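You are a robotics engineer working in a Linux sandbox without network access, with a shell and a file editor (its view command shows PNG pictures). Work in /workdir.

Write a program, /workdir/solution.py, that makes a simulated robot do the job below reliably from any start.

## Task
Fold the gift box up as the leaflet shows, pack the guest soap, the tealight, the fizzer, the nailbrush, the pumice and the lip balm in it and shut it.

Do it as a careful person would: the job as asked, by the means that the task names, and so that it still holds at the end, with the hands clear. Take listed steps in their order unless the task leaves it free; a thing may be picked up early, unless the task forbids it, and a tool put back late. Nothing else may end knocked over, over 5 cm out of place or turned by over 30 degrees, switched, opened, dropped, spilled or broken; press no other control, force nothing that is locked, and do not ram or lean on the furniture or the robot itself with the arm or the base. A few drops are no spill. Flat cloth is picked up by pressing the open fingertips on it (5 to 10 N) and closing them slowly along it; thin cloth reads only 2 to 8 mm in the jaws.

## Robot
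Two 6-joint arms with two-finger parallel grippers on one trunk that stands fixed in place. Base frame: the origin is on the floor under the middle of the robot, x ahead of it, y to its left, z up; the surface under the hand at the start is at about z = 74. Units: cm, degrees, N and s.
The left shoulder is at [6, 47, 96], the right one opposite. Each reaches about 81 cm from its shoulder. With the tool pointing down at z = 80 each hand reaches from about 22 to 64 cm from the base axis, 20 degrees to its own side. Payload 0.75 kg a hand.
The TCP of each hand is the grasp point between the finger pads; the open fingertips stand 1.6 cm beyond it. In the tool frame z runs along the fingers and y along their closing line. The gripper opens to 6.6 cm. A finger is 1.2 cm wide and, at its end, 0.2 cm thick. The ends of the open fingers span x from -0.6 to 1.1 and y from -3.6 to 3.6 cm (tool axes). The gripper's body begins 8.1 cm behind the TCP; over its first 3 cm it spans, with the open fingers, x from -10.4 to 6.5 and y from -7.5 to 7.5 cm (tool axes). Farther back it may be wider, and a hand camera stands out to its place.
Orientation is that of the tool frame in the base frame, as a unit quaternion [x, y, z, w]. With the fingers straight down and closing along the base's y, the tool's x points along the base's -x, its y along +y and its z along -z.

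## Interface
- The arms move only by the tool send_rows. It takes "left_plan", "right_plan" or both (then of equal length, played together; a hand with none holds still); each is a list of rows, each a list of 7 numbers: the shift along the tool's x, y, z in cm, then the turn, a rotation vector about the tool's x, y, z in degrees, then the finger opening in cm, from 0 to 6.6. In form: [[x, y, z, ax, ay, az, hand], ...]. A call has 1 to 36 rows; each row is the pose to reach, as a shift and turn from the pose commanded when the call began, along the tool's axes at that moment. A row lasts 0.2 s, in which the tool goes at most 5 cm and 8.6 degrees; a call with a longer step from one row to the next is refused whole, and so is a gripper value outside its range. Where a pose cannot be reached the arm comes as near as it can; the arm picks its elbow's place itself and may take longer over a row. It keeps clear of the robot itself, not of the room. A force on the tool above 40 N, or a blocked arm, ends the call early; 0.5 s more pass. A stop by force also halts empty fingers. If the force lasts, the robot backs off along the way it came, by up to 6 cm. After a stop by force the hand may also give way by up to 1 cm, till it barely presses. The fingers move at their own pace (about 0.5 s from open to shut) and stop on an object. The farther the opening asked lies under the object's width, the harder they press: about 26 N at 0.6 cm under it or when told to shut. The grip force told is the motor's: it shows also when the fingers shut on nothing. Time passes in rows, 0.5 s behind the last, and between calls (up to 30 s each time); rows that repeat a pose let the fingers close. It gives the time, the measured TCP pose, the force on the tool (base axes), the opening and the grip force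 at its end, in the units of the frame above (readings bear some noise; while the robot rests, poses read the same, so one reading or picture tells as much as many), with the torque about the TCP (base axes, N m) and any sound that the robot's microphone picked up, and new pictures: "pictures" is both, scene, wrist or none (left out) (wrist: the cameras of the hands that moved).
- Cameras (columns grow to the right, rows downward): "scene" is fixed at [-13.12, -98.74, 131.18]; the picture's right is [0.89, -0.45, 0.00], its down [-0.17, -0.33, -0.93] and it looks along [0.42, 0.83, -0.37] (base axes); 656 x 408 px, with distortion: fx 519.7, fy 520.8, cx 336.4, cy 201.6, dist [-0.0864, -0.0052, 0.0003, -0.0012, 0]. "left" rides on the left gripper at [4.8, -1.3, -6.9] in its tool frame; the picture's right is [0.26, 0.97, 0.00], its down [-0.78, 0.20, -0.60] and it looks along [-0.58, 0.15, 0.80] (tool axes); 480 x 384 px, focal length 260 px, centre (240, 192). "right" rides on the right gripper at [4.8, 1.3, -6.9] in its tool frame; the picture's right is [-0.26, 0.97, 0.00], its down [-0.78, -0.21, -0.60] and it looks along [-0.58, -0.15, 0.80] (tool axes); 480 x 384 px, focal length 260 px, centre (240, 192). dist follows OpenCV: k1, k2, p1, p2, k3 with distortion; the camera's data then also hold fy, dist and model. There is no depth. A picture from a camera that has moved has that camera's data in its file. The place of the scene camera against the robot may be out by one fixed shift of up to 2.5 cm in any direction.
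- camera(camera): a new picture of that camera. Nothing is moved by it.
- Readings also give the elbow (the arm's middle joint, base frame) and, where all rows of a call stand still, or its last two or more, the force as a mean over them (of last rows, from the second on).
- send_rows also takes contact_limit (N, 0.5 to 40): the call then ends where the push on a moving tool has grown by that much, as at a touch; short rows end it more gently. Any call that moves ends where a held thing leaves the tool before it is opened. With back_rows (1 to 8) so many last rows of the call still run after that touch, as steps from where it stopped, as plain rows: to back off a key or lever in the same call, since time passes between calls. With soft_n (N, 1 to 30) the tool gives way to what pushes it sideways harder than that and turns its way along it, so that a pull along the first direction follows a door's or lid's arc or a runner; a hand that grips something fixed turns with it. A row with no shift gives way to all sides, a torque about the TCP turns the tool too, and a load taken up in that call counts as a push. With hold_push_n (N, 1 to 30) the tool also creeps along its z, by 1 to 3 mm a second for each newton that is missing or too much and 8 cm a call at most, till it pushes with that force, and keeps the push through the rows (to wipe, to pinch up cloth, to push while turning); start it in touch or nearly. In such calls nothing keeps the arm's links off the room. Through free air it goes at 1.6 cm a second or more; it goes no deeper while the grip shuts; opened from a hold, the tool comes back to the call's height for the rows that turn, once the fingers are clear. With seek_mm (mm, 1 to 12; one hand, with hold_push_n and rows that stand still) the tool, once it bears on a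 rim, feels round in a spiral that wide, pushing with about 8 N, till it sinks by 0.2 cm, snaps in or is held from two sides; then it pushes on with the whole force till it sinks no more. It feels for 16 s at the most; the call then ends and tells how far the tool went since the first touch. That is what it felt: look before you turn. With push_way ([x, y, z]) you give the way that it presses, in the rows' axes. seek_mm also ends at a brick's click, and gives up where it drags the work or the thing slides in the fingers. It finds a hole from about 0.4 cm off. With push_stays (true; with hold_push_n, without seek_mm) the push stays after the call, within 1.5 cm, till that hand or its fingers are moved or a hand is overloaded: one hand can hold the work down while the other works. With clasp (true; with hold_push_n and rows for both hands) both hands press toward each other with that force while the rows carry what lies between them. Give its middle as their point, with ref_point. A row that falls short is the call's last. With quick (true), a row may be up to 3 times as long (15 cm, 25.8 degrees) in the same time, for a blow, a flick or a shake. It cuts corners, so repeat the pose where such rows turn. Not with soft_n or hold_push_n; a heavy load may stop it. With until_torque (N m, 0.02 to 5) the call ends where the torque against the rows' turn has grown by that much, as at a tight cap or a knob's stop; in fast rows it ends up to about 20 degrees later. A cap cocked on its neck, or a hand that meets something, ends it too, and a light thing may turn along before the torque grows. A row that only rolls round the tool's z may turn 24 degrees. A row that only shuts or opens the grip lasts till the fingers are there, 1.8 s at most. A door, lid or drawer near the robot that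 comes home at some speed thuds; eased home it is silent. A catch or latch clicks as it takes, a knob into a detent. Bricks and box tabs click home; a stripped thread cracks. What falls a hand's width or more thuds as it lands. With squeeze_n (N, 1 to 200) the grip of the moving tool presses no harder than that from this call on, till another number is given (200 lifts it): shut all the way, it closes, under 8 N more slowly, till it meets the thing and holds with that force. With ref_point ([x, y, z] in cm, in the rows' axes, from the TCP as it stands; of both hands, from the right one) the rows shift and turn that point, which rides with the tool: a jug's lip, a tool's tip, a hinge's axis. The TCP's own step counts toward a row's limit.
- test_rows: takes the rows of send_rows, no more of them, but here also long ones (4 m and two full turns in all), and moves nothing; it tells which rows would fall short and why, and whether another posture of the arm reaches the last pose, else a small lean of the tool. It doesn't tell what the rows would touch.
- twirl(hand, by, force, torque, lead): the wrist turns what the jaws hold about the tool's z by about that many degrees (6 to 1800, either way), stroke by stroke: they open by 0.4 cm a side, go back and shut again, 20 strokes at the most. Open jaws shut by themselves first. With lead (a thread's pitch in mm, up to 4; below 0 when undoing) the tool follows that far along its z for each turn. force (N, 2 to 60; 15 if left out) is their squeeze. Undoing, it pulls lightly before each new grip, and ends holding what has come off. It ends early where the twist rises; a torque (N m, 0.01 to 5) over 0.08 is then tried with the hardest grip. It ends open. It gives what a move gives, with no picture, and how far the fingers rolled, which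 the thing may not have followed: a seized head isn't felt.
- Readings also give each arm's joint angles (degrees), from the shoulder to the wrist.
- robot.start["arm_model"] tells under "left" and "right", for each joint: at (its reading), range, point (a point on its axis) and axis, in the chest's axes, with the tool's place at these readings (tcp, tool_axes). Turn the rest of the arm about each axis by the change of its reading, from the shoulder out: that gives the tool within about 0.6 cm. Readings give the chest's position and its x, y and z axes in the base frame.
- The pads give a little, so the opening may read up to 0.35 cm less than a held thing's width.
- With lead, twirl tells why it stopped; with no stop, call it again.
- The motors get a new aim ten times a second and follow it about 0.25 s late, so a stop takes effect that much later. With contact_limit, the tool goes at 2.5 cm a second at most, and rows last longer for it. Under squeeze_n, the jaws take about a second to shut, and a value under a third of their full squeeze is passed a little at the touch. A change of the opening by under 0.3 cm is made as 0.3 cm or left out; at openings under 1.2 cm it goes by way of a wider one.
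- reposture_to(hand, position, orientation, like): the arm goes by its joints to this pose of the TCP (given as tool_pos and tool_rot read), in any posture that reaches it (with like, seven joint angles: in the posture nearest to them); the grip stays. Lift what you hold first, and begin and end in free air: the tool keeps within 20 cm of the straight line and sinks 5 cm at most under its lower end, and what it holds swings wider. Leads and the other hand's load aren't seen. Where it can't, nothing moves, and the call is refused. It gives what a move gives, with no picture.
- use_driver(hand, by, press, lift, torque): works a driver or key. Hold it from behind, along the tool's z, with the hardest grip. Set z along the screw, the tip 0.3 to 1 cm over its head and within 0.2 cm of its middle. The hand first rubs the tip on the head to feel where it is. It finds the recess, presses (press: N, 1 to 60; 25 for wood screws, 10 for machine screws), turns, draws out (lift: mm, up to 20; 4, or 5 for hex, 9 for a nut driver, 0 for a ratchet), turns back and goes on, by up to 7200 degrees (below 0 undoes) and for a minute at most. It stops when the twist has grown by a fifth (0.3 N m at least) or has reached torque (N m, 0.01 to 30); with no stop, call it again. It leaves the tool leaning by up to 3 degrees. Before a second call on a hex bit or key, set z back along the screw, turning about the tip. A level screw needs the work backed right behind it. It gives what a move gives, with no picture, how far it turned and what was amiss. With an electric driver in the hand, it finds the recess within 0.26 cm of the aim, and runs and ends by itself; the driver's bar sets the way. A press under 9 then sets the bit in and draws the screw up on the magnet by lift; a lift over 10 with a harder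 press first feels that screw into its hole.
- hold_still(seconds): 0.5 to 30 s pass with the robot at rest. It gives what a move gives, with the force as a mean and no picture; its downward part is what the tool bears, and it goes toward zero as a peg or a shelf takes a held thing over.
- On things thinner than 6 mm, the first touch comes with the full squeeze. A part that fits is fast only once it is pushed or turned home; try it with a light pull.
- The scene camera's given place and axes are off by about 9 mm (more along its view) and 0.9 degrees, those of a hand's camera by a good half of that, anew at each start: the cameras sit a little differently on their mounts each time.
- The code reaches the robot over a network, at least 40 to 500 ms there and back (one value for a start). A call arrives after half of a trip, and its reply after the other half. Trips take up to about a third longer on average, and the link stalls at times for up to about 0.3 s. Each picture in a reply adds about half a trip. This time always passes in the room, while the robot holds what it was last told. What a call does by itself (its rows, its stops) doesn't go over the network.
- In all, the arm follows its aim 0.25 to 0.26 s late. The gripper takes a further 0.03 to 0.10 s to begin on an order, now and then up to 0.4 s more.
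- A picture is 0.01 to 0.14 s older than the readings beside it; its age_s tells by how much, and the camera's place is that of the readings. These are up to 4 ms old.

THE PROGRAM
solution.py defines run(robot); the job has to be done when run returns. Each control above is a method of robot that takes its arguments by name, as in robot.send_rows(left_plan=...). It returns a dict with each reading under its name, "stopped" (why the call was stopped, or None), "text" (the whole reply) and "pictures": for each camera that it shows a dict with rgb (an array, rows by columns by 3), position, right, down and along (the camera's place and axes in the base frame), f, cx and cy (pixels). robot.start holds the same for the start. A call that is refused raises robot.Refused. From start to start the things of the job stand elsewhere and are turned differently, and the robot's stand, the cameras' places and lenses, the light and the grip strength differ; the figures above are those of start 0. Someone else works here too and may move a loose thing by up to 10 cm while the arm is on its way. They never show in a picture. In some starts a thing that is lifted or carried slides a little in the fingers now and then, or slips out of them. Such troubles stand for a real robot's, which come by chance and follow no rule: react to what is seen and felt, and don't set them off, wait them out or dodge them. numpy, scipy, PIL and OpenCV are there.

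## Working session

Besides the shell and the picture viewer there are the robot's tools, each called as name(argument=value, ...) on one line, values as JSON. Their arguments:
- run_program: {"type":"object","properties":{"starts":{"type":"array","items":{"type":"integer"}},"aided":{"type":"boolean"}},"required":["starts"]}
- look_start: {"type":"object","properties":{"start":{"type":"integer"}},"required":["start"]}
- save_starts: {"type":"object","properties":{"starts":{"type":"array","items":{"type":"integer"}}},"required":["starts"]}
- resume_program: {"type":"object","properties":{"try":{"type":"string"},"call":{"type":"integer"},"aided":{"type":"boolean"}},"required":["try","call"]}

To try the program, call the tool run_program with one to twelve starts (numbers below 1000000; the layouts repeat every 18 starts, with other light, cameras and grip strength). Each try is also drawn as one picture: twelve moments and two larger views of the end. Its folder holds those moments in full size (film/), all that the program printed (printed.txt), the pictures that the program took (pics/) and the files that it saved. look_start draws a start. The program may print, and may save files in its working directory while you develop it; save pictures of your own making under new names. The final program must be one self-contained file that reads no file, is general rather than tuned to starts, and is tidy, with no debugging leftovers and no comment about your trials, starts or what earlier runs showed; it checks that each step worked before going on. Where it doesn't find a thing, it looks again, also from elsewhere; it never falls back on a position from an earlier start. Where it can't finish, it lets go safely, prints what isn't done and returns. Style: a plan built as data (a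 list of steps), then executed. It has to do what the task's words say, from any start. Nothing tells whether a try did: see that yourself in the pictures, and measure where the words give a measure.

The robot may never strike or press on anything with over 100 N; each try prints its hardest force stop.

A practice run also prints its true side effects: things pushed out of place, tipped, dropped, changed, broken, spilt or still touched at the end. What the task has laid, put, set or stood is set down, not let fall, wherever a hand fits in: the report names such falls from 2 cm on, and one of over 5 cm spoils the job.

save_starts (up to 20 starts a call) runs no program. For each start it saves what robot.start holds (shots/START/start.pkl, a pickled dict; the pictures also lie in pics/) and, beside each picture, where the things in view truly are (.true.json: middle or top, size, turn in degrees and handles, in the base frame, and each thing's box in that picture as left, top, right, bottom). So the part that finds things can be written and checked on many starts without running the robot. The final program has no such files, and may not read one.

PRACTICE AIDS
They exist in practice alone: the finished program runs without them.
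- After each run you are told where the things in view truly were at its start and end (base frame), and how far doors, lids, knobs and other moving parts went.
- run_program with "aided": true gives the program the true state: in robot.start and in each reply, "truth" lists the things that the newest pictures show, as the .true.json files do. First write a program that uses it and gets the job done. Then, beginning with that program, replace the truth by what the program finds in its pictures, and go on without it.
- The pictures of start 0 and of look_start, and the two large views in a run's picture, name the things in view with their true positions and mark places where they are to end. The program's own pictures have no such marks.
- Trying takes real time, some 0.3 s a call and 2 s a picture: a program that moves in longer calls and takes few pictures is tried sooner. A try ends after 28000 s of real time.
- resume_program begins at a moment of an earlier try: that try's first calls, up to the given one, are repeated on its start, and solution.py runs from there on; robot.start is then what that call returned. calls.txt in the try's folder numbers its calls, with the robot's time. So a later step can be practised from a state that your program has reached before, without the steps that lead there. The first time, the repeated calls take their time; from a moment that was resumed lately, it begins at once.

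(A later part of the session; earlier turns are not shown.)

```bash
cd /workdir; cat src/c_hands.py src/d_box.py
```

```text
HAND_CORNERS = np.array([(x, y, z) for x, y in ((-10.8, 2.5), (-10.8, -2.5), (6.1, 2.5), (6.1, -2.5), (-2, 7.5), (2, 7.5),
                                                (-2, -7.5), (2, -7.5)) for z in (-9.7, -13)] + [(0, 3.5, 0), (0, -3.5, 0)])


def between(a, b, count):
    """Poses from just after a up to b, along a straight line."""
    spin = turn_vector(a[1].T @ b[1])
    return [(a[0] + (b[0] - a[0]) * t, a[1] @ turn(spin * t)) for t in np.arange(1, count + 1) / count]


class Hands:
    """Plays paths of both arms as rows and keeps the last reply."""

    def __init__(self, robot):
        self.robot = robot
        self.reply = robot.start
        self.left, self.right = self.arms = [Arm(name, robot.start) for name in ("left", "right")]

    def other(self, arm):
        return self.left if arm is self.right else self.right

    def take(self, reply):
        self.reply = reply
        for arm in self.arms:
            arm.read(reply)

    def anchor(self, arm):
        """Make the arm's command known by giving it outright; the hand has to be in free air."""
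        if arm.known:
            return
        tcp, rot = arm.order(arm.aim)
        like = np.insert(arm.aim, 2, 0)
        self.take(self.robot.reposture_to(hand=arm.name, position=tcp.tolist(), like=like.tolist(),
                                          orientation=Rotation.from_matrix(rot).as_quat().tolist()))
        arm.known = True

    def line(self, arm, poses, speed, start=None):
        """Rows (readings, opening) through poses (tip, axes[, opening]) at a speed in cm a second."""
        rows = []
        last, opening = (arm.goal, arm.opening) if start is None else (arm.pose(start[0]), start[1])
        for pose in poses:
            count = int(np.ceil(max(np.linalg.norm(pose[0] - last[0]) / min(0.2 * speed, 2.5),
                                    np.linalg.norm(turn_vector(last[1].T @ pose[1])) / 5, 1) - 1e-6))
            steps = between(last, pose, count)
            q, margin = arm.reach([s[0] for s in steps], [s[1] for s in steps])
            if margin.min() < -4:
                raise Failed("the %s arm can't reach %s" % (arm.name, np.round(pose[0], 1)))
            openings = np.linspace(opening, pose[2] if len(pose) > 2 else opening, count + 1)[1:]
            rows += zip(q, openings)
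            last, opening = pose, openings[-1]
        return rows

    def swing(self, arm, q, opening, start=None, above=TABLE + 7):
        """Rows that take the joints evenly to these readings, with the shoulder raised to stay above a height."""
        begin = arm.aim if start is None else start[0]

        def lowest(joints):
            tip, rot = arm.pose(joints)
            return tip[2] + (HAND_CORNERS @ rot[2]).min()

        def course(t, lift):
            return begin + (q - begin) * t - vec(0, lift * np.sin(np.pi * t), 0, 0, 0, 0)

        times = np.linspace(0, 1, 9)
        above = min(above, lowest(begin), lowest(q)) - 0.1
        lift = next((k for k in range(0, 30, 2) if all(lowest(course(t, k)) > above for t in times)), 30)
        poses = [arm.nominal(course(t, lift))[:2] for t in times]
        pace = max(max(np.linalg.norm(b[0] - a[0]) / 4.5, np.linalg.norm(turn_vector(a[1].T @ b[1])) / 13)
                   for a, b in zip(poses, poses[1:]))
        count = int(np.ceil(max(8 * pace, np.abs(q - begin).max() / 14, 1)))
        return [(course(t, lift), opening) for t in np.arange(1, count + 1) / count]

    def follow(self, arm, course, opening):
        """Rows along a course of joint readings, as few as the pace allows."""
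        poses = [arm.nominal(q)[:2] for q in course]
        pace = max(max(np.linalg.norm(b[0] - a[0]) / 4.5, np.linalg.norm(turn_vector(a[1].T @ b[1])) / 13)
                   for a, b in zip(poses, poses[1:]))
        count = int(np.ceil(max((len(course) - 1) * pace, np.abs(course[-1] - course[0]).max() / 14, 1)))
        times, known = np.arange(1, count + 1) / count, np.linspace(0, 1, len(course))
        return [(np.array([np.interp(t, known, joint) for joint in np.transpose(course)]), opening) for t in times]

    def play(self, plans, rest=0, **options):
        """Play the rows of one or both arms together; rest adds still rows. Says whether all were played."""
        plans = {arm: rows for arm, rows in plans.items() if rows}
        if not plans:
            return True
        length = max(map(len, plans.values())) + rest
        plans = {arm: rows + rows[-1:] * (length - len(rows)) for arm, rows in plans.items()}
        pictures = options.pop("pictures", None)
        for first in range(0, length, 36):
            call = dict(options)
            if pictures and first + 36 >= length:
                call["pictures"] = pictures
            for arm, rows in plans.items():
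                last = tcp, rot = arm.command
                call[arm.name + "_plan"] = plan = []
                for q, opening in rows[first:first + 36]:
                    now = arm.order(q)
                    if (np.linalg.norm(now[0] - last[0]) > 4.9
                            or np.linalg.norm(turn_vector(last[1].T @ now[1])) > 8.4):
                        call["quick"] = True
                    plan.append([*map(float, rot.T @ (now[0] - tcp)), *map(float, turn_vector(rot.T @ now[1])),
                                 float(np.clip(opening, 0, WIDE_OPEN))])
                    last, arm.opening = now, opening
            self.take(self.robot.send_rows(**call))
            if self.reply["stopped"] or "out of reach" in self.reply["text"]:
                for arm in plans:
                    arm.take_up()
                return False
        return True

    def move(self, arm, poses, speed=8.0, **options):
        return self.play({arm: self.line(arm, poses, speed)}, **options)

    def view(self, arm):
        """What the arm's camera sees now."""
        picture = self.reply.get("pictures", {}).get(arm.name)
        if picture is None:
            picture = self.robot.camera(camera=arm.name)["pictures"][arm.name]
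        return View(picture, arm)



# ---------------------------------------------------------------- the box

CARD = 0.3


class Panel:
    """A piece of the flat blank in the box's own axes, x across the box and y toward the lid.
    The first two corners are the ends of the crease that joins it to its parent."""

    def __init__(self, parent, *corners):
        self.parent = parent
        self.corners = np.array([(x, y, CARD / 2) for x, y in corners])
        self.crease = self.corners[:2].mean(0)
        along = np.abs(unit(self.corners[1] - self.corners[0]))
        out = unit((self.corners[2] - self.crease) * (1 - along))
        self.axes = np.column_stack([out, along, UP])
        self.length, self.half, _ = ((self.corners - self.crease) @ self.axes).max(0)

    def edges(self):
        """The ends of each edge and the way out of the panel there."""
        for a, b in zip(self.corners, np.roll(self.corners, -1, 0)):
            normal = unit(np.cross(b - a, UP))
            yield a, b, normal * np.sign(normal @ (a - self.corners.mean(0)))


def whole(parent, *corners):
    """A panel across the box's middle, from its corners on one side."""
    first, *others = corners
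    return Panel(parent, (-first[0], first[1]), *corners, *((-x, y) for x, y in reversed(others)))


def pair(name, parent, *corners):
    """A panel on each side of the box, from its corners on the right."""
    return {side + " " + name: Panel(parent.replace("its", side), *((sign * x, y) for x, y in corners))
            for side, sign in (("right", 1), ("left", -1))}


PANELS = {"base": whole(None, (9.15, -7.4), (9.15, 7.42)),
          "front wall": whole("base", (9.15, -7.4), (9.15, -12.11)),
          "wall top": whole("front wall", (8.82, -12.11), (8.8, -12.77)),
          "inner wall": whole("wall top", (8.8, -12.77), (8.64, -17.4)),
          **pair("tab", "inner wall", (3.4, -17.4), (6.4, -17.4), (6.4, -17.7), (3.4, -17.7)),
          **pair("side", "base", (9.15, -7.07), (9.15, 7.07), (13.89, 7.07), (13.89, -7.07)),
          **pair("front ear", "its side", (9.35, -7.07), (13.7, -7.07), (13.7, -11), (12.8, -12.99), (9.35, -12.99)),
          **pair("back ear", "its side", (9.35, 7.07), (13.7, 7.07), (13.7, 10.4), (12.7, 12.35), (9.35, 12.35)),
          "back wall": whole("base", (9.15, 7.42), (9.15, 12.11)),
          "lid": whole("back wall", (8.72, 12.11), (8.72, 25.9)),
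          **pair("wing", "lid", (8.72, 12.4), (8.72, 25.22), (12.62, 23.62), (12.62, 16.85), (11.65, 15.03),
                 (10.68, 13.72), (9.6, 12.87)),
          "flap": whole("lid", (8.2, 25.9), (7.12, 29.8))}


def family(panel):
    """A panel and all that hang on it."""
    return [panel] + [name for child in PANELS if PANELS[child].parent == panel for name in family(child)]


class Box:
    """Where the box lies (x, y and turn) and how far each crease is bent."""

    def __init__(self, place, angles=None):
        self.place = np.array(place, float)
        self.angles = dict.fromkeys(PANELS, 0.0) | (angles or {})
        self.carried = {"base": (vec(place[0], place[1], TABLE), rot_z(place[2]))}

    def bent(self, angles):
        return Box(self.place, self.angles | angles)

    def at(self, place):
        return Box(place, self.angles)

    def point(self, x, y, z=0.0):
        return self.carried["base"][0] + self.way(x, y, z)

    def way(self, x, y, z=0.0):
        return self.carried["base"][1] @ (x, y, z)

    def carry(self, name):
        """The shift and turn that take a panel's points on the flat blank to where they are now."""
        if name not in self.carried:
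            panel = PANELS[name]
            shift, rot = self.carry(panel.parent)
            bend = turn(self.angles[name] * vec(panel.axes[1, 0], -panel.axes[0, 0], 0))
            self.carried[name] = shift + rot @ (panel.crease - bend @ panel.crease), rot @ bend
        return self.carried[name]

    def frame(self, name):
        """The middle of a panel's crease, and its axes: out from the crease, along it, and off its inner face."""
        shift, rot = self.carry(name)
        return shift + rot @ PANELS[name].crease, rot @ PANELS[name].axes

    def on(self, name, out, along=0.0, off=0.0):
        crease, axes = self.frame(name)
        return crease + axes @ (out, along, off)

    def corners(self, name):
        shift, rot = self.carry(name)
        return shift + PANELS[name].corners @ rot.T

    def blocks(self, without=()):
        """The panels as blocks: middle, axes and half size."""
        return [(self.on(name, panel.length / 2), self.frame(name)[1], vec(panel.length / 2, panel.half, CARD / 2))
                for name, panel in PANELS.items() if name not in without and "tab" not in name]


# ---------------------------------------------------------------- the hands' shape and what is in their way

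ROBOT_BODY = [(vec(0, 0, 76), np.eye(3), vec(18.5, 70, 9)), (vec(0, 0, 100), np.eye(3), vec(12, 35, 40))]


def finger_points(opening):
    """Points on the edges of the fingers, from the middle of the fingertips, and the room that each wants."""
    points = [(x, side * (opening / 2 + y), -d, 0.09 * d - 0.12)
              for side in (1, -1) for d in (0, 0.6, 1.2, 1.9, 2.7, 3.6, 4.6, 5.7, 7)
              for x in (-0.47 - 0.35 * d, 0.47 + 0.21 * d) for y in (0, min(0.26 + 0.41 * d, 2.2))]
    return np.array(points)


def hand_balls(opening):
    """Balls that fill the hand: middle and radius. The first eight are the fingers."""
    fingers = [(-0.07 * d, side * (opening / 2 + 0.6 * r), -d, r) for d, r in ((1, 0.8), (3, 1.4), (5.5, 2), (8, 2.2))
               for side in (1, -1)]
    rail = [(-0.4, y, -11.2, 2.3) for y in (-5.6, -2.8, 0, 2.8, 5.6)]
    return np.array(fingers + rail + [(-8.4, 0, -11, 3), (-4.5, 0, -12.5, 2.5), (4.4, 0, -9.3, 2.6),
                                      (0, 0, -14.5, 3.7), (0, 0, -18, 3.5), (0, 0, -21.6, 3.5)])


def placed(shape, tips, rots):
    """A shape's points at one or many poses of the fingertips."""
    return np.asarray(tips)[..., None, :] + shape[:, :3] @ np.swapaxes(rots, -1, -2)


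def distance(points, blocks):
    """How far each point is from the nearest block."""
    flat = points.reshape(-1, 3)
    nearest = np.full(len(flat), np.inf)
    for middle, axes, half in blocks:
        x, y, z = np.abs(axes.T @ flat.T - (middle @ axes)[:, None]) - half[:, None]
        outside = np.sqrt(np.maximum(x, 0) ** 2 + np.maximum(y, 0) ** 2 + np.maximum(z, 0) ** 2)
        nearest = np.minimum(nearest, outside + np.minimum(np.maximum(np.maximum(x, y), z), 0))
    return nearest.reshape(points.shape[:-1])


def room(tips, rots, opening, blocks, for_fingers=None):
    """The room that the hand has at each pose: that of its fingers beyond what they want, and that of its body."""
    fingers, body = finger_points(opening), hand_balls(opening)[8:]
    points, balls = placed(fingers, tips, rots), placed(body, tips, rots)
    fine = np.minimum(distance(points, blocks if for_fingers is None else for_fingers), points[..., 2] - TABLE)
    rough = np.minimum(distance(balls, blocks + ROBOT_BODY), balls[..., 2] - TABLE)
    return (fine - fingers[:, 3]).min(-1), (rough - body[:, 3]).min(-1)


def apart(tips, rots, opening, other):
    """The gap between a hand at each pose and the other arm's hand as it stands."""
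    mine, theirs = hand_balls(opening), hand_balls(other.opening)
    gaps = cdist(placed(mine, tips, rots).reshape(-1, 3), placed(theirs, *other.pose())) - theirs[:, 3]
    return (gaps.min(1).reshape(len(tips), -1) - mine[:, 3]).min(1)
```

```bash
cd /workdir; cat src/e_view.py src/f_track.py src/g_survey.py
```

```text
# ---------------------------------------------------------------- pictures

GRID_CORNER = vec(-10, -75)
GRID_SIZE = 130, 150


class View:
    """A picture with its camera, and which of its pixels are card and which are robot."""

    def __init__(self, picture, arm=None):
        self.arm = arm
        self.rgb = np.asarray(picture["rgb"])
        self.focal = vec(picture["f"], picture.get("fy", picture["f"]))
        self.centre = vec(picture["cx"], picture["cy"])
        self.dist = picture.get("dist")
        colour = self.rgb.astype(np.float32)
        self.chroma = (colour[..., 1] + colour[..., 2]) / 2 - colour[..., 0]
        self.value = colour.max(2)
        self.teal = np.clip(2 * self.chroma / (self.value + 8), 0, 1)
        self.card = self.teal > 0.5
        dark = cv2.morphologyEx(((self.value < 78) & ~self.card).astype(np.uint8), cv2.MORPH_OPEN, np.ones((7, 7)))
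        if arm is None:
            self.camera = (np.array(picture["position"], float),
                           np.column_stack([picture[k] for k in ("right", "down", "along")]))
        else:
            self.joints = arm.joints.copy()
            self.camera = arm.camera(self.joints)
            for side, finger in zip((1, -1), np.split(finger_points(arm.gap)[:, :3], 2)):
                finger[:, 1] -= 0.11 * side * finger[:, 2]
                hull = cv2.convexHull(np.clip(self.project(finger, arm.mount()), -9999, 9999).astype(np.int32))
                cv2.fillConvexPoly(dark, hull, 1)
        self.hidden = (cv2.dilate(dark, np.ones((7, 7))) > 0).astype(np.float32)

    def project(self, points, camera=None):
        place, axes = camera or self.camera
        local = (points - place) @ axes
        flat = local[..., :2] / np.maximum(local[..., 2:], 1e-2)
        if self.dist is not None:
            r2 = np.minimum(np.sum(flat ** 2, -1, keepdims=True), 1.5)
            flat = flat * (1 + self.dist[0] * r2 + self.dist[1] * r2 ** 2)
        return self.centre + self.focal * flat

    def rays(self, pixels, camera=None):
        flat = (pixels - self.centre) / self.focal
        return np.concatenate([flat, np.ones(flat.shape[:-1] + (1,))], -1) @ (camera or self.camera)[1].T

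    def lookup(self, image, pixels, outside=0.0):
        return map_coordinates(np.asarray(image, np.float32), [pixels[..., 1] - 0.5, pixels[..., 0] - 0.5],
                               order=1, cval=outside)

    def across(self, points, outward, along, camera=None):
        """The pixels of edge points and the picture's directions square to the edge and out of it."""
        pixels = self.project(points, camera)
        tangent = self.project(points + 0.02 * along, camera) - pixels
        normal = np.column_stack([tangent[:, 1], -tangent[:, 0]])
        normal /= np.linalg.norm(normal, axis=1, keepdims=True) + 1e-9
        side = np.sum(normal * (self.project(points + 0.02 * outward, camera) - pixels), 1)
        return pixels, normal * np.where(side < 0, -1, 1)[:, None]

    def card_edges(self, pixels, normals, window):
        """Where the card ends along each normal, nearest to the pixel: which were found, and their offsets."""
        steps = np.arange(-window - 3, window + 3.01, 0.5)
        ray = pixels[:, None] + normals[:, None] * steps[None, :, None]
        card = self.lookup(self.card, ray) >= 0.5
        free = self.lookup(self.hidden, ray, 1.0) < 0.1
        edge = card[:, 6:-7] & ~card[:, 7:-6] & card[:, :-13] & ~card[:, 12:-1] & free[:, 12:-1] & free[:, 7:-6]
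        nearest = np.where(edge, np.abs(steps[6:-7]), 1e3).argmin(1)
        profile = np.take_along_axis(self.lookup(self.chroma, ray), nearest[:, None] + np.arange(13), 1)
        share = np.clip(profile / np.maximum(profile[:, :2].mean(1, keepdims=True), 1), 0, 1)
        return edge.any(1), steps[nearest] - 0.25 + 0.5 * share.sum(1)

    def card_map(self):
        """The table from above, a cell a centimetre: 1 where the view shows card, -1 where it shows none."""
        x, y = np.meshgrid(*(np.arange(n) for n in GRID_SIZE), indexing="ij")
        pixels = self.project(np.dstack([x + GRID_CORNER[0], y + GRID_CORNER[1], np.full(x.shape, TABLE)]))
        return self.lookup(np.where(self.card, 1.0, self.hidden - 1), pixels)


def match_box(evidence, box, eye, shift, spin):
    """The place, within a shift and a spin of its own, where the box as seen from an eye best covers a card map."""
    best = -np.inf, None
    for angle in box.place[2] + np.arange(-spin, spin + 0.1, 3):
        mask = np.zeros((65, 65), np.uint8)
        turned = box.at((*box.place[:2], angle))
        for name in PANELS:
            sight = turned.corners(name) - eye
            shadow = eye + sight * (TABLE - eye[2]) / np.minimum(sight[:, 2:], -1)
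            cells = (shadow[:, :2] - box.place[:2] + 32)[:, ::-1]
            cv2.fillConvexPoly(mask, np.round(cells * 16).astype(np.int32), 255, cv2.LINE_AA, 4)
        score = cv2.matchTemplate(evidence, cv2.erode(mask, np.ones((2, 2))) / np.float32(255), cv2.TM_CCORR)
        x, y = np.meshgrid(*(np.arange(n) + 31.5 + c for n, c in zip(score.shape, GRID_CORNER)), indexing="ij")
        away = np.hypot(x - box.place[0], y - box.place[1]) / shift
        score = np.where(away > 1, -np.inf, score - 4 * away ** 2 - 4 * ((angle - box.place[2]) / spin) ** 2)
        k = np.unravel_index(score.argmax(), score.shape)
        if score[k] > best[0]:
            best = score[k], vec(x[k], y[k], wrap(angle))
    return best[1]


LOOKS = np.array([leaning(azimuth, lean, roll) for lean in (8, 22, 36, 50) for azimuth in range(0, 360, 30)
                  for roll in range(-180, 180, 20)])


def in_sight(places, axes, targets):
    """Which targets a hand's camera at each of some poses sees past its open fingers."""
    local = (targets - places[:, None]) @ axes
    u, v = np.moveaxis(local[..., :2] / np.maximum(local[..., 2:], 1e-2), -1, 0)
    return (np.abs(u) < 0.85) & (v > -0.68) & (v < np.where(np.abs(u) < 0.25, 0.6, -0.28))


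def vantages(arm, other, targets, blocks, ranges):
    """Free postures from which an arm's camera looks down at some targets, and which of them it sees from each."""
    place, axes = arm.mount()
    sight = np.concatenate([LOOKS @ axes @ unit((0, v, 1)) for v in (-0.45, 0.0)])
    steep = sight[:, 2] < -0.8
    rots = np.concatenate([np.concatenate([LOOKS, LOOKS])[steep]] * len(ranges))
    eyes = np.concatenate([targets.mean(0) - sight[steep] * reach for reach in ranges])
    tips = eyes - rots @ place
    q, margin = arm.reach(tips, rots)
    fit = np.flatnonzero((margin > 8) & (np.abs(q[:, 3]) < 80))
    if len(fit):
        fit = fit[np.min([*room(tips[fit], rots[fit], WIDE_OPEN, blocks),
                          apart(tips[fit], rots[fit], WIDE_OPEN, other) - 1], 0) > 3]
    seen = in_sight(eyes[fit], rots[fit] @ axes, targets)
    ways = targets - eyes[fit, None]
    balls = hand_balls(other.opening)
    for middle, radius in zip(placed(balls, *other.pose()), balls[:, 3]):
        offset = (middle - eyes[fit])[:, None]
        share = np.clip(np.sum(offset * ways, -1) / np.sum(ways ** 2, -1), 0, 1)
        seen &= np.linalg.norm(offset - share[..., None] * ways, axis=-1) > radius + 0.5
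    return q[fit], seen


# ---------------------------------------------------------------- following the box in pictures

def edge_samples():
    """Points on the edges of both faces of each panel, the ways out and along there, and the panel's number."""
    samples = [(a + (b - a) * t + face * UP, normal, unit(b - a), (k, k, k))
               for k, panel in enumerate(PANELS.values()) for a, b, normal in panel.edges()
               for count in [int(np.linalg.norm(b - a) / 0.6)] for t in (np.arange(count) + 0.5) / max(count, 1)
               for face in (CARD / 2, -CARD / 2)]
    points, outward, along, owner = np.array(samples).transpose(1, 0, 2)
    return points, outward, along, owner[:, 0].astype(int)


def panel_planes():
    """Nine planes round each panel: their normals, a point on each, and whether it is a cut edge."""
    planes = []
    for name, panel in PANELS.items():
        creases = [other.crease for other in PANELS.values() if other.parent == name] + [panel.crease]
        own = [(normal, a, not any(abs((c - (a + b) / 2) @ normal) < 0.01 and np.linalg.norm(c - (a + b) / 2) < 1
                                   for c in creases)) for a, b, normal in panel.edges()]
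        own += [(face * UP, panel.crease + face * UP * CARD / 2, False) for face in (1, -1)]
        planes.append(own + own[-1:] * (9 - len(own)))
    return [np.array([[plane[k] for plane in own] for own in planes]) for k in range(3)]


EDGE_POINTS, EDGE_OUTWARD, EDGE_ALONG, EDGE_OWNER = edge_samples()
PLANE_NORMALS, PLANE_POINTS, PLANE_CUT = panel_planes()


def edges_of(names):
    return np.flatnonzero(np.isin(EDGE_OWNER, [list(PANELS).index(name) for name in names]))


def edge_points(box, chosen):
    """Some edge samples in the base frame, and their panels' turns."""
    shifts, rots = (np.array(part)[EDGE_OWNER[chosen]] for part in zip(*map(box.carry, PANELS)))
    return shifts + np.einsum("nij,nj->ni", rots, EDGE_POINTS[chosen]), rots


def shoot(box, eye, rays):
    """How many of its lengths each ray goes till it meets the box, and whether it meets a printed face."""
    shifts, rots = map(np.array, zip(*map(box.carry, PANELS)))
    normals = np.einsum("pij,pkj->kpi", rots, PLANE_NORMALS)
    ahead = np.sum(normals * (shifts + np.einsum("pij,pkj->kpi", rots, PLANE_POINTS) - eye), -1)
    rate = normals @ rays.T
    meet = ahead[..., None] / np.where(np.abs(rate) < 1e-9, 1e-9, rate)
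    entering = np.where(rate < 0, meet, -np.inf)
    enter = entering.max(0)
    depth = np.where((enter < np.where(rate < 0, np.inf, meet).min(0)) & (enter > 0), enter, np.inf)
    first = depth.argmin(0)
    plane = entering[:, first, np.arange(len(rays))].argmax(0)
    return depth.min(0), np.isfinite(depth.min(0)) & ~PLANE_CUT[first, plane]


def outline(view, box, chosen, camera):
    """Those edge samples at which the picture should show a printed face end: numbers, pixels and ways out."""
    points, rots = edge_points(box, chosen)
    outward, along = (np.einsum("nij,nj->ni", rots, ways[chosen]) for ways in (EDGE_OUTWARD, EDGE_ALONG))
    pixels, normals = view.across(points, outward, along, camera)
    keep = np.all([view.lookup(view.hidden, pixels + k * normals, 1.0) < 0.1 for k in (-3, 3)], 0)
    keep[keep] = shoot(box, camera[0], points[keep] - camera[0])[0] > 0.995
    chosen, pixels, normals = chosen[keep], pixels[keep], normals[keep]
    inner, outer = (shoot(box, camera[0], view.rays(pixels + k * normals, camera))[1] for k in (-0.7, 0.7))
    keep = inner != outer
    return chosen[keep], pixels[keep], (normals * np.where(inner, 1, -1)[:, None])[keep]


def face_ends(view, pixels, normals, window):
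    """How sharply a printed face ends near each pixel, and how far along the normal."""
    steps = np.arange(-window - 1.5, window + 1.51, 0.5)
    ray = pixels[:, None] + normals[:, None] * steps[None, :, None]
    level = np.mean([view.lookup(view.teal, ray + k * (normals[:, None, ::-1] * (1, -1))) for k in (-2, 0, 2)], 0)
    fall = (level[:, :-4] - level[:, 4:]) * (view.lookup(view.hidden, ray[:, 2:-2], 1.0) < 0.1)
    peak = 1 + (np.minimum(fall, 0.45) + 0.05 * fall - 0.15 * np.abs(steps[2:-2]) / window)[:, 1:-1].argmax(1)
    near = np.clip(peak[:, None] + np.arange(-3, 4), 0, fall.shape[1] - 1)
    weight = np.maximum(np.take_along_axis(fall, near, 1), 1e-3) ** 2
    return np.sqrt(weight.max(1)), np.sum(weight * steps[2 + near], 1) / weight.sum(1)


def scan(view, box, name, doubt):
    """The angle of a crease, within some doubt of its own, that a picture bears out best, or None."""
    chosen, best = edges_of(family(name)), (3.0, None)
    for angle in box.angles[name] + np.arange(-doubt, doubt + 0.1, 2.5):
        if -80 < angle < 175:
            _, pixels, normals = outline(view, box.bent({name: angle}), chosen, view.camera)
            sharp, offset = face_ends(view, pixels, normals, 3)
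            score = np.sum(np.minimum(sharp / 0.4, 1) * (1 - np.abs(offset) / 8) - 0.4)
            best = max(best, (score, angle), key=lambda option: option[0])
    return best[1]


def refine(view, box, doubts, shift, windows):
    """Fit the place and the creases that are in doubt by a few degrees to a picture.
    Gives the box, the doubts that are left and the share of its outline that fits."""
    lost = {name for crease, doubt in doubts.items() if doubt > 12 for name in family(crease)}
    free = [name for name, doubt in doubts.items() if doubt > 0 and name not in lost]
    chosen = edges_of([name for name in PANELS if name not in lost])
    pivot = box.point(0, 0)

    def state(x):
        tilt = turn((x[4], x[5], 0))
        return (Box(x[:3], box.angles | dict(zip(free, x[6:]))),
                (pivot + tilt @ (view.camera[0] - pivot) + x[3] * UP, tilt @ view.camera[1]))

    x = mean = vec(*box.place, 0, 0, 0, *(box.angles[name] for name in free))
    spread = vec(shift, shift, 3 * shift, 0.2, 0.5, 0.5, *(doubts[name] for name in free))
    for window in windows:
        seen, pixels, normals = outline(view, state(x)[0], chosen, state(x)[1])
        sharp, offset = face_ends(view, pixels, normals, window)
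        found = sharp > 0.25
        if found.sum() < 12:
            return box, doubts, 0.0
        target = (pixels + normals * offset[:, None])[found]

        def miss(values):
            now, camera = state(values)
            return np.sum((view.project(edge_points(now, seen[found])[0], camera) - target) * normals[found], 1)

        x, covariance = solve(miss, x, mean, spread, 2.5, max(window / 4, 1), 2)
    left = dict(zip(free, np.sqrt(np.diag(covariance))[6:]))
    return state(x)[0], doubts | left, np.sum(np.abs(miss(x)) < 1.3) / max(len(seen), 30)


def track(view, box, doubts, shift):
    """Fit the box to a picture, from a place that may be out by a shift and creases that are in doubt.
    Gives the box, the doubts that are left and the share of its outline that fits."""
    box, doubts = refine(view, box, doubts, shift, (18, 12, 7, 4))[0], dict(doubts)
    for name in PANELS:
        if doubts[name] > 12 and all(doubts[other] <= 12 for other in PANELS if name in family(other)[1:]):
            angle = scan(view, box, name, doubts[name])
            if angle is not None:
                box, doubts[name] = box.bent({name: angle}), 8.0
    return refine(view, box, doubts, shift, (8, 5, 3, 3))


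# ---------------------------------------------------------------- the flat blank and the calibration

def blank_samples():
    """Points on the flat blank's outline, with the ways out of it and along it."""
    blank = Box((0, 0, 0))
    beyond = EDGE_POINTS + 0.6 * EDGE_OUTWARD + blank.point(0, 0)
    eye = blank.point(0, 6, 1000)
    keep = (EDGE_POINTS[:, 2] > CARD / 2) & np.isinf(shoot(blank, eye, beyond - eye)[0])
    return EDGE_POINTS[keep], EDGE_OUTWARD[keep], EDGE_ALONG[keep]


def finger_samples():
    """Points on the outline of the open fingers, from the fingertips, with the ways out of it and along it."""
    samples = []
    for m in (1, -1):
        for a, b, out, count in (((0.87, 3.56, 1.6), (1.63, 5.04, -2), (1, 0, 0.3), 12),
                                 ((-0.07, 3.27, 1.6), (0.87, 3.27, 1.6), (0, -1, 0), 6),
                                 ((-1.68, 3.71, -3), (-0.07, 3.27, 1.6), (0, -1, 0), 12)):
            a, b, out = (np.array(v) * (1, m, 1) for v in (a, b, out))
            samples += [(a + (b - a) * t - TIP, out, b - a) for t in np.linspace(0.15, 0.85, count)]
    return np.array(samples).transpose(1, 0, 2)


HIGH_ABOVE = vec(42, 0, 1000)
BLANK_EDGE = blank_samples()
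FINGER_EDGE = finger_samples()


def on_table(place, points):
    """Points of the box's axes in the base frame; place is its x, y and turn."""
    return points @ rot_z(place[2]).T + (place[0], place[1], TABLE)


def trace_blank(view, place):
    """Fit the blank's outline to one picture. Gives the share of it that fits and the edge points found."""
    points, outward, along = BLANK_EDGE
    origin = rot_z(place[2]).T @ (view.camera[0] - (place[0], place[1], TABLE)), rot_z(place[2]).T @ view.camera[1]
    pivot = origin[0] + origin[1][:, 2] * origin[0][2] / max(-origin[1][2, 2], 0.5)

    def camera(x):
        return pivot + turn(x[3:]) @ (origin[0] - pivot) + x[:3], turn(x[3:]) @ origin[1]

    x = np.zeros(6)
    for window in (30, 22, 15, 10, 6, 4, 3):
        pixels, normals = view.across(points, outward, along, camera(x))
        found, offset = view.card_edges(pixels, normals, window)
        if found.sum() < 20:
            return 0.0, None
        target = (pixels + normals * offset[:, None])[found]

        def miss(values):
            return np.sum((view.project(points[found], camera(values)) - target) * normals[found], 1)

        x, _ = solve(miss, x, 0, vec(2, 2, 1.5, 5, 5, 5), 2.0, window / 5)
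    good = np.abs(miss(x)) < 1.0
    shown = np.all([view.lookup(view.hidden, pixels + k * normals, 1.0) < 0.1 for k in (-4, 4)], 0)
    return good.sum() / max(shown.sum(), 40), (points[found][good], target[good], normals[found][good])


def trace_fingers(views):
    """The edge points of the open fingers in an arm's pictures, or None."""
    view, arm = views[0], views[0].arm
    green = np.mean([v.rgb[..., 1] for v in views], 0)
    points, outward, along = FINGER_EDGE
    place, axes = arm.mount()
    best = 0, None
    for guess in [vec(0, 0, 0)] + [vec(x, y, 0) for x in (-0.6, 0.6) for y in (-0.5, 0.5)]:
        x = guess
        for window in (40, 30, 20, 10, 6, 4):
            pixels, normals = view.across(points, outward, along, (place + x, axes))
            steps = np.arange(-window, window + 0.01, 0.5)
            level = view.lookup(green, pixels[:, None] + normals[:, None] * steps[None, :, None], 50.0)
            rise = (level[:, 4:] - level[:, :-4]) * (level[:, :-4] < 90)
            peak = np.clip(rise.argmax(1), 2, rise.shape[1] - 3)
            weight = np.maximum(np.take_along_axis(rise, peak[:, None] + np.arange(-2, 3), 1), 1e-3)
            target = pixels + normals * (steps[peak + 2] + weight @ np.arange(-1, 1.1, 0.5) / weight.sum(1))[:, None]
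            found = weight.max(1) > 20

            def miss(values):
                return np.sum((view.project(points, (place + values, axes)) - target) * normals, 1) * found

            x, _ = solve(miss, x, 0, vec(0.6, 0.6, 0.6), 1.0, window / 6)
        good = found & (np.abs(miss(x)) < 1.0)
        if good.sum() > best[0]:
            best = good.sum(), (points[good], target[good], normals[good])
    return best[1] if best[0] > 0.6 * len(points) else None


def adjust(arms, place, traced, fingers):
    """Fit both arms' calibration and the blank's place to all traced pictures. Gives the place and each miss."""
    size = len(CALIBRATION_SPREAD)

    def misses(x):
        own = dict(zip(arms, x[3:].reshape(-1, size)))
        parts = [np.sum((view.project(on_table(x, points), view.arm.camera(view.joints, own[view.arm])) - target)
                        * normals, 1) for view, (points, target, normals) in traced]
        return parts + [2 * np.sum((view.project(points, view.arm.mount(own[view.arm])) - target) * normals, 1)
                        for view, (points, target, normals) in fingers]

    x = np.concatenate([place] + [arm.calibration for arm in arms])
    mean = np.concatenate([place, np.zeros(size * len(arms))])
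    spread = np.concatenate([vec(10, 10, 20)] + [CALIBRATION_SPREAD] * len(arms))
    for reach in (40, 10, 3):
        x, _ = solve(lambda values: np.concatenate(misses(values)), x, mean, spread, 4.0, reach, 2)
    for arm, values in zip(arms, x[3:].reshape(-1, size)):
        arm.calibration = values
    return x[:3], [float(np.sqrt(np.mean(part ** 2))) for part in misses(x)[:len(traced)]]


def survey_postures(arm, place, count):
    """Well spread postures, on the arm's own side, from which its camera sees much of the blank's outline."""
    rng = np.random.default_rng(0)
    middle = on_table(place, vec(0, 6, 0))
    tries = 1500
    tips = middle + rng.uniform((-14, 8, 9), (6, 22, 22), (tries, 3)) * (1, -arm.sign, 1)
    rots = np.array([leaning(arm.sign * a, b, c) for a, b, c in rng.uniform((-10, 0, -180), (130, 55, 180), (tries, 3))])
    q, margin = arm.reach(tips, rots)
    corners = tips[:, None] + HAND_CORNERS @ rots.transpose(0, 2, 1)
    fit = ((margin > 8) & (np.abs(q[:, 3]) < 70) & (corners[..., 2].min(1) > TABLE + 7) & (corners[..., 0].min(1) > 21)
           & (corners[..., 0].max(1) < 54) & ((-arm.sign * (corners[..., 1] - middle[1])).min(1) > 5))
    eyes, axes = map(np.array, zip(*map(arm.camera, q[fit])))
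    rim = on_table(place, BLANK_EDGE[0])
    useful = np.sum(in_sight(eyes, axes, rim) & (cdist(eyes, rim) < 48), 1)
    q = q[fit][np.argsort(useful)[::-1][:max(fit.sum() // 3, 3 * count)]]
    chosen = [q[0]]
    while len(chosen) < count:
        apart = np.linalg.norm((q[:, None] - np.array(chosen)) / vec(12, 12, 20, 18, 14, 70), axis=2).min(1)
        chosen.append(q[apart.argmax()])
    return sorted(chosen, key=lambda joints: joints[5])


def survey(hands):
    """Find the flat blank and calibrate both arms and their cameras on it. Gives the blank's place."""
    start = hands.robot.start["pictures"]
    evidence = sum(view.card_map() for view in [View(start["scene"])] + [View(start[a.name], a) for a in hands.arms])
    places = [match_box(evidence, Box((42, 0, angle)), HIGH_ABOVE, 30, 60) for angle in (0, 180)]
    postures = {arm: survey_postures(arm, places[0], 7) for arm in hands.arms}
    for arm in hands.arms:
        hands.anchor(arm)
    views = []
    for k in range(7):
        hands.play({arm: hands.swing(arm, postures[arm][k], WIDE_OPEN) for arm in hands.arms}, 2, pictures="wrist")
        views += [hands.view(arm) for arm in hands.arms]
    maps = [view.card_map() for view in views]
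    options = []
    for place in places:
        traces = [trace_blank(view, match_box(m, Box(place), HIGH_ABOVE, 9, 15)) for view, m in zip(views, maps)]
        options.append((sum(share for share, _ in traces), place, traces))
    _, place, traces = max(options, key=lambda option: option[0])
    traced = [(view, edge) for view, (share, edge) in zip(views, traces) if share > 0.6]
    fingers = [(views[k], trace_fingers(views[k::2])) for k in (0, 1)]
    place, misses = adjust(hands.arms, place, traced, [f for f in fingers if f[1] is not None])
    print('survey', place, [round(o[0],1) for o in options], len(traced), 'miss %.2f %.2f' % (np.mean(misses), max(misses)), [f[1] is not None for f in fingers])
    return place
```

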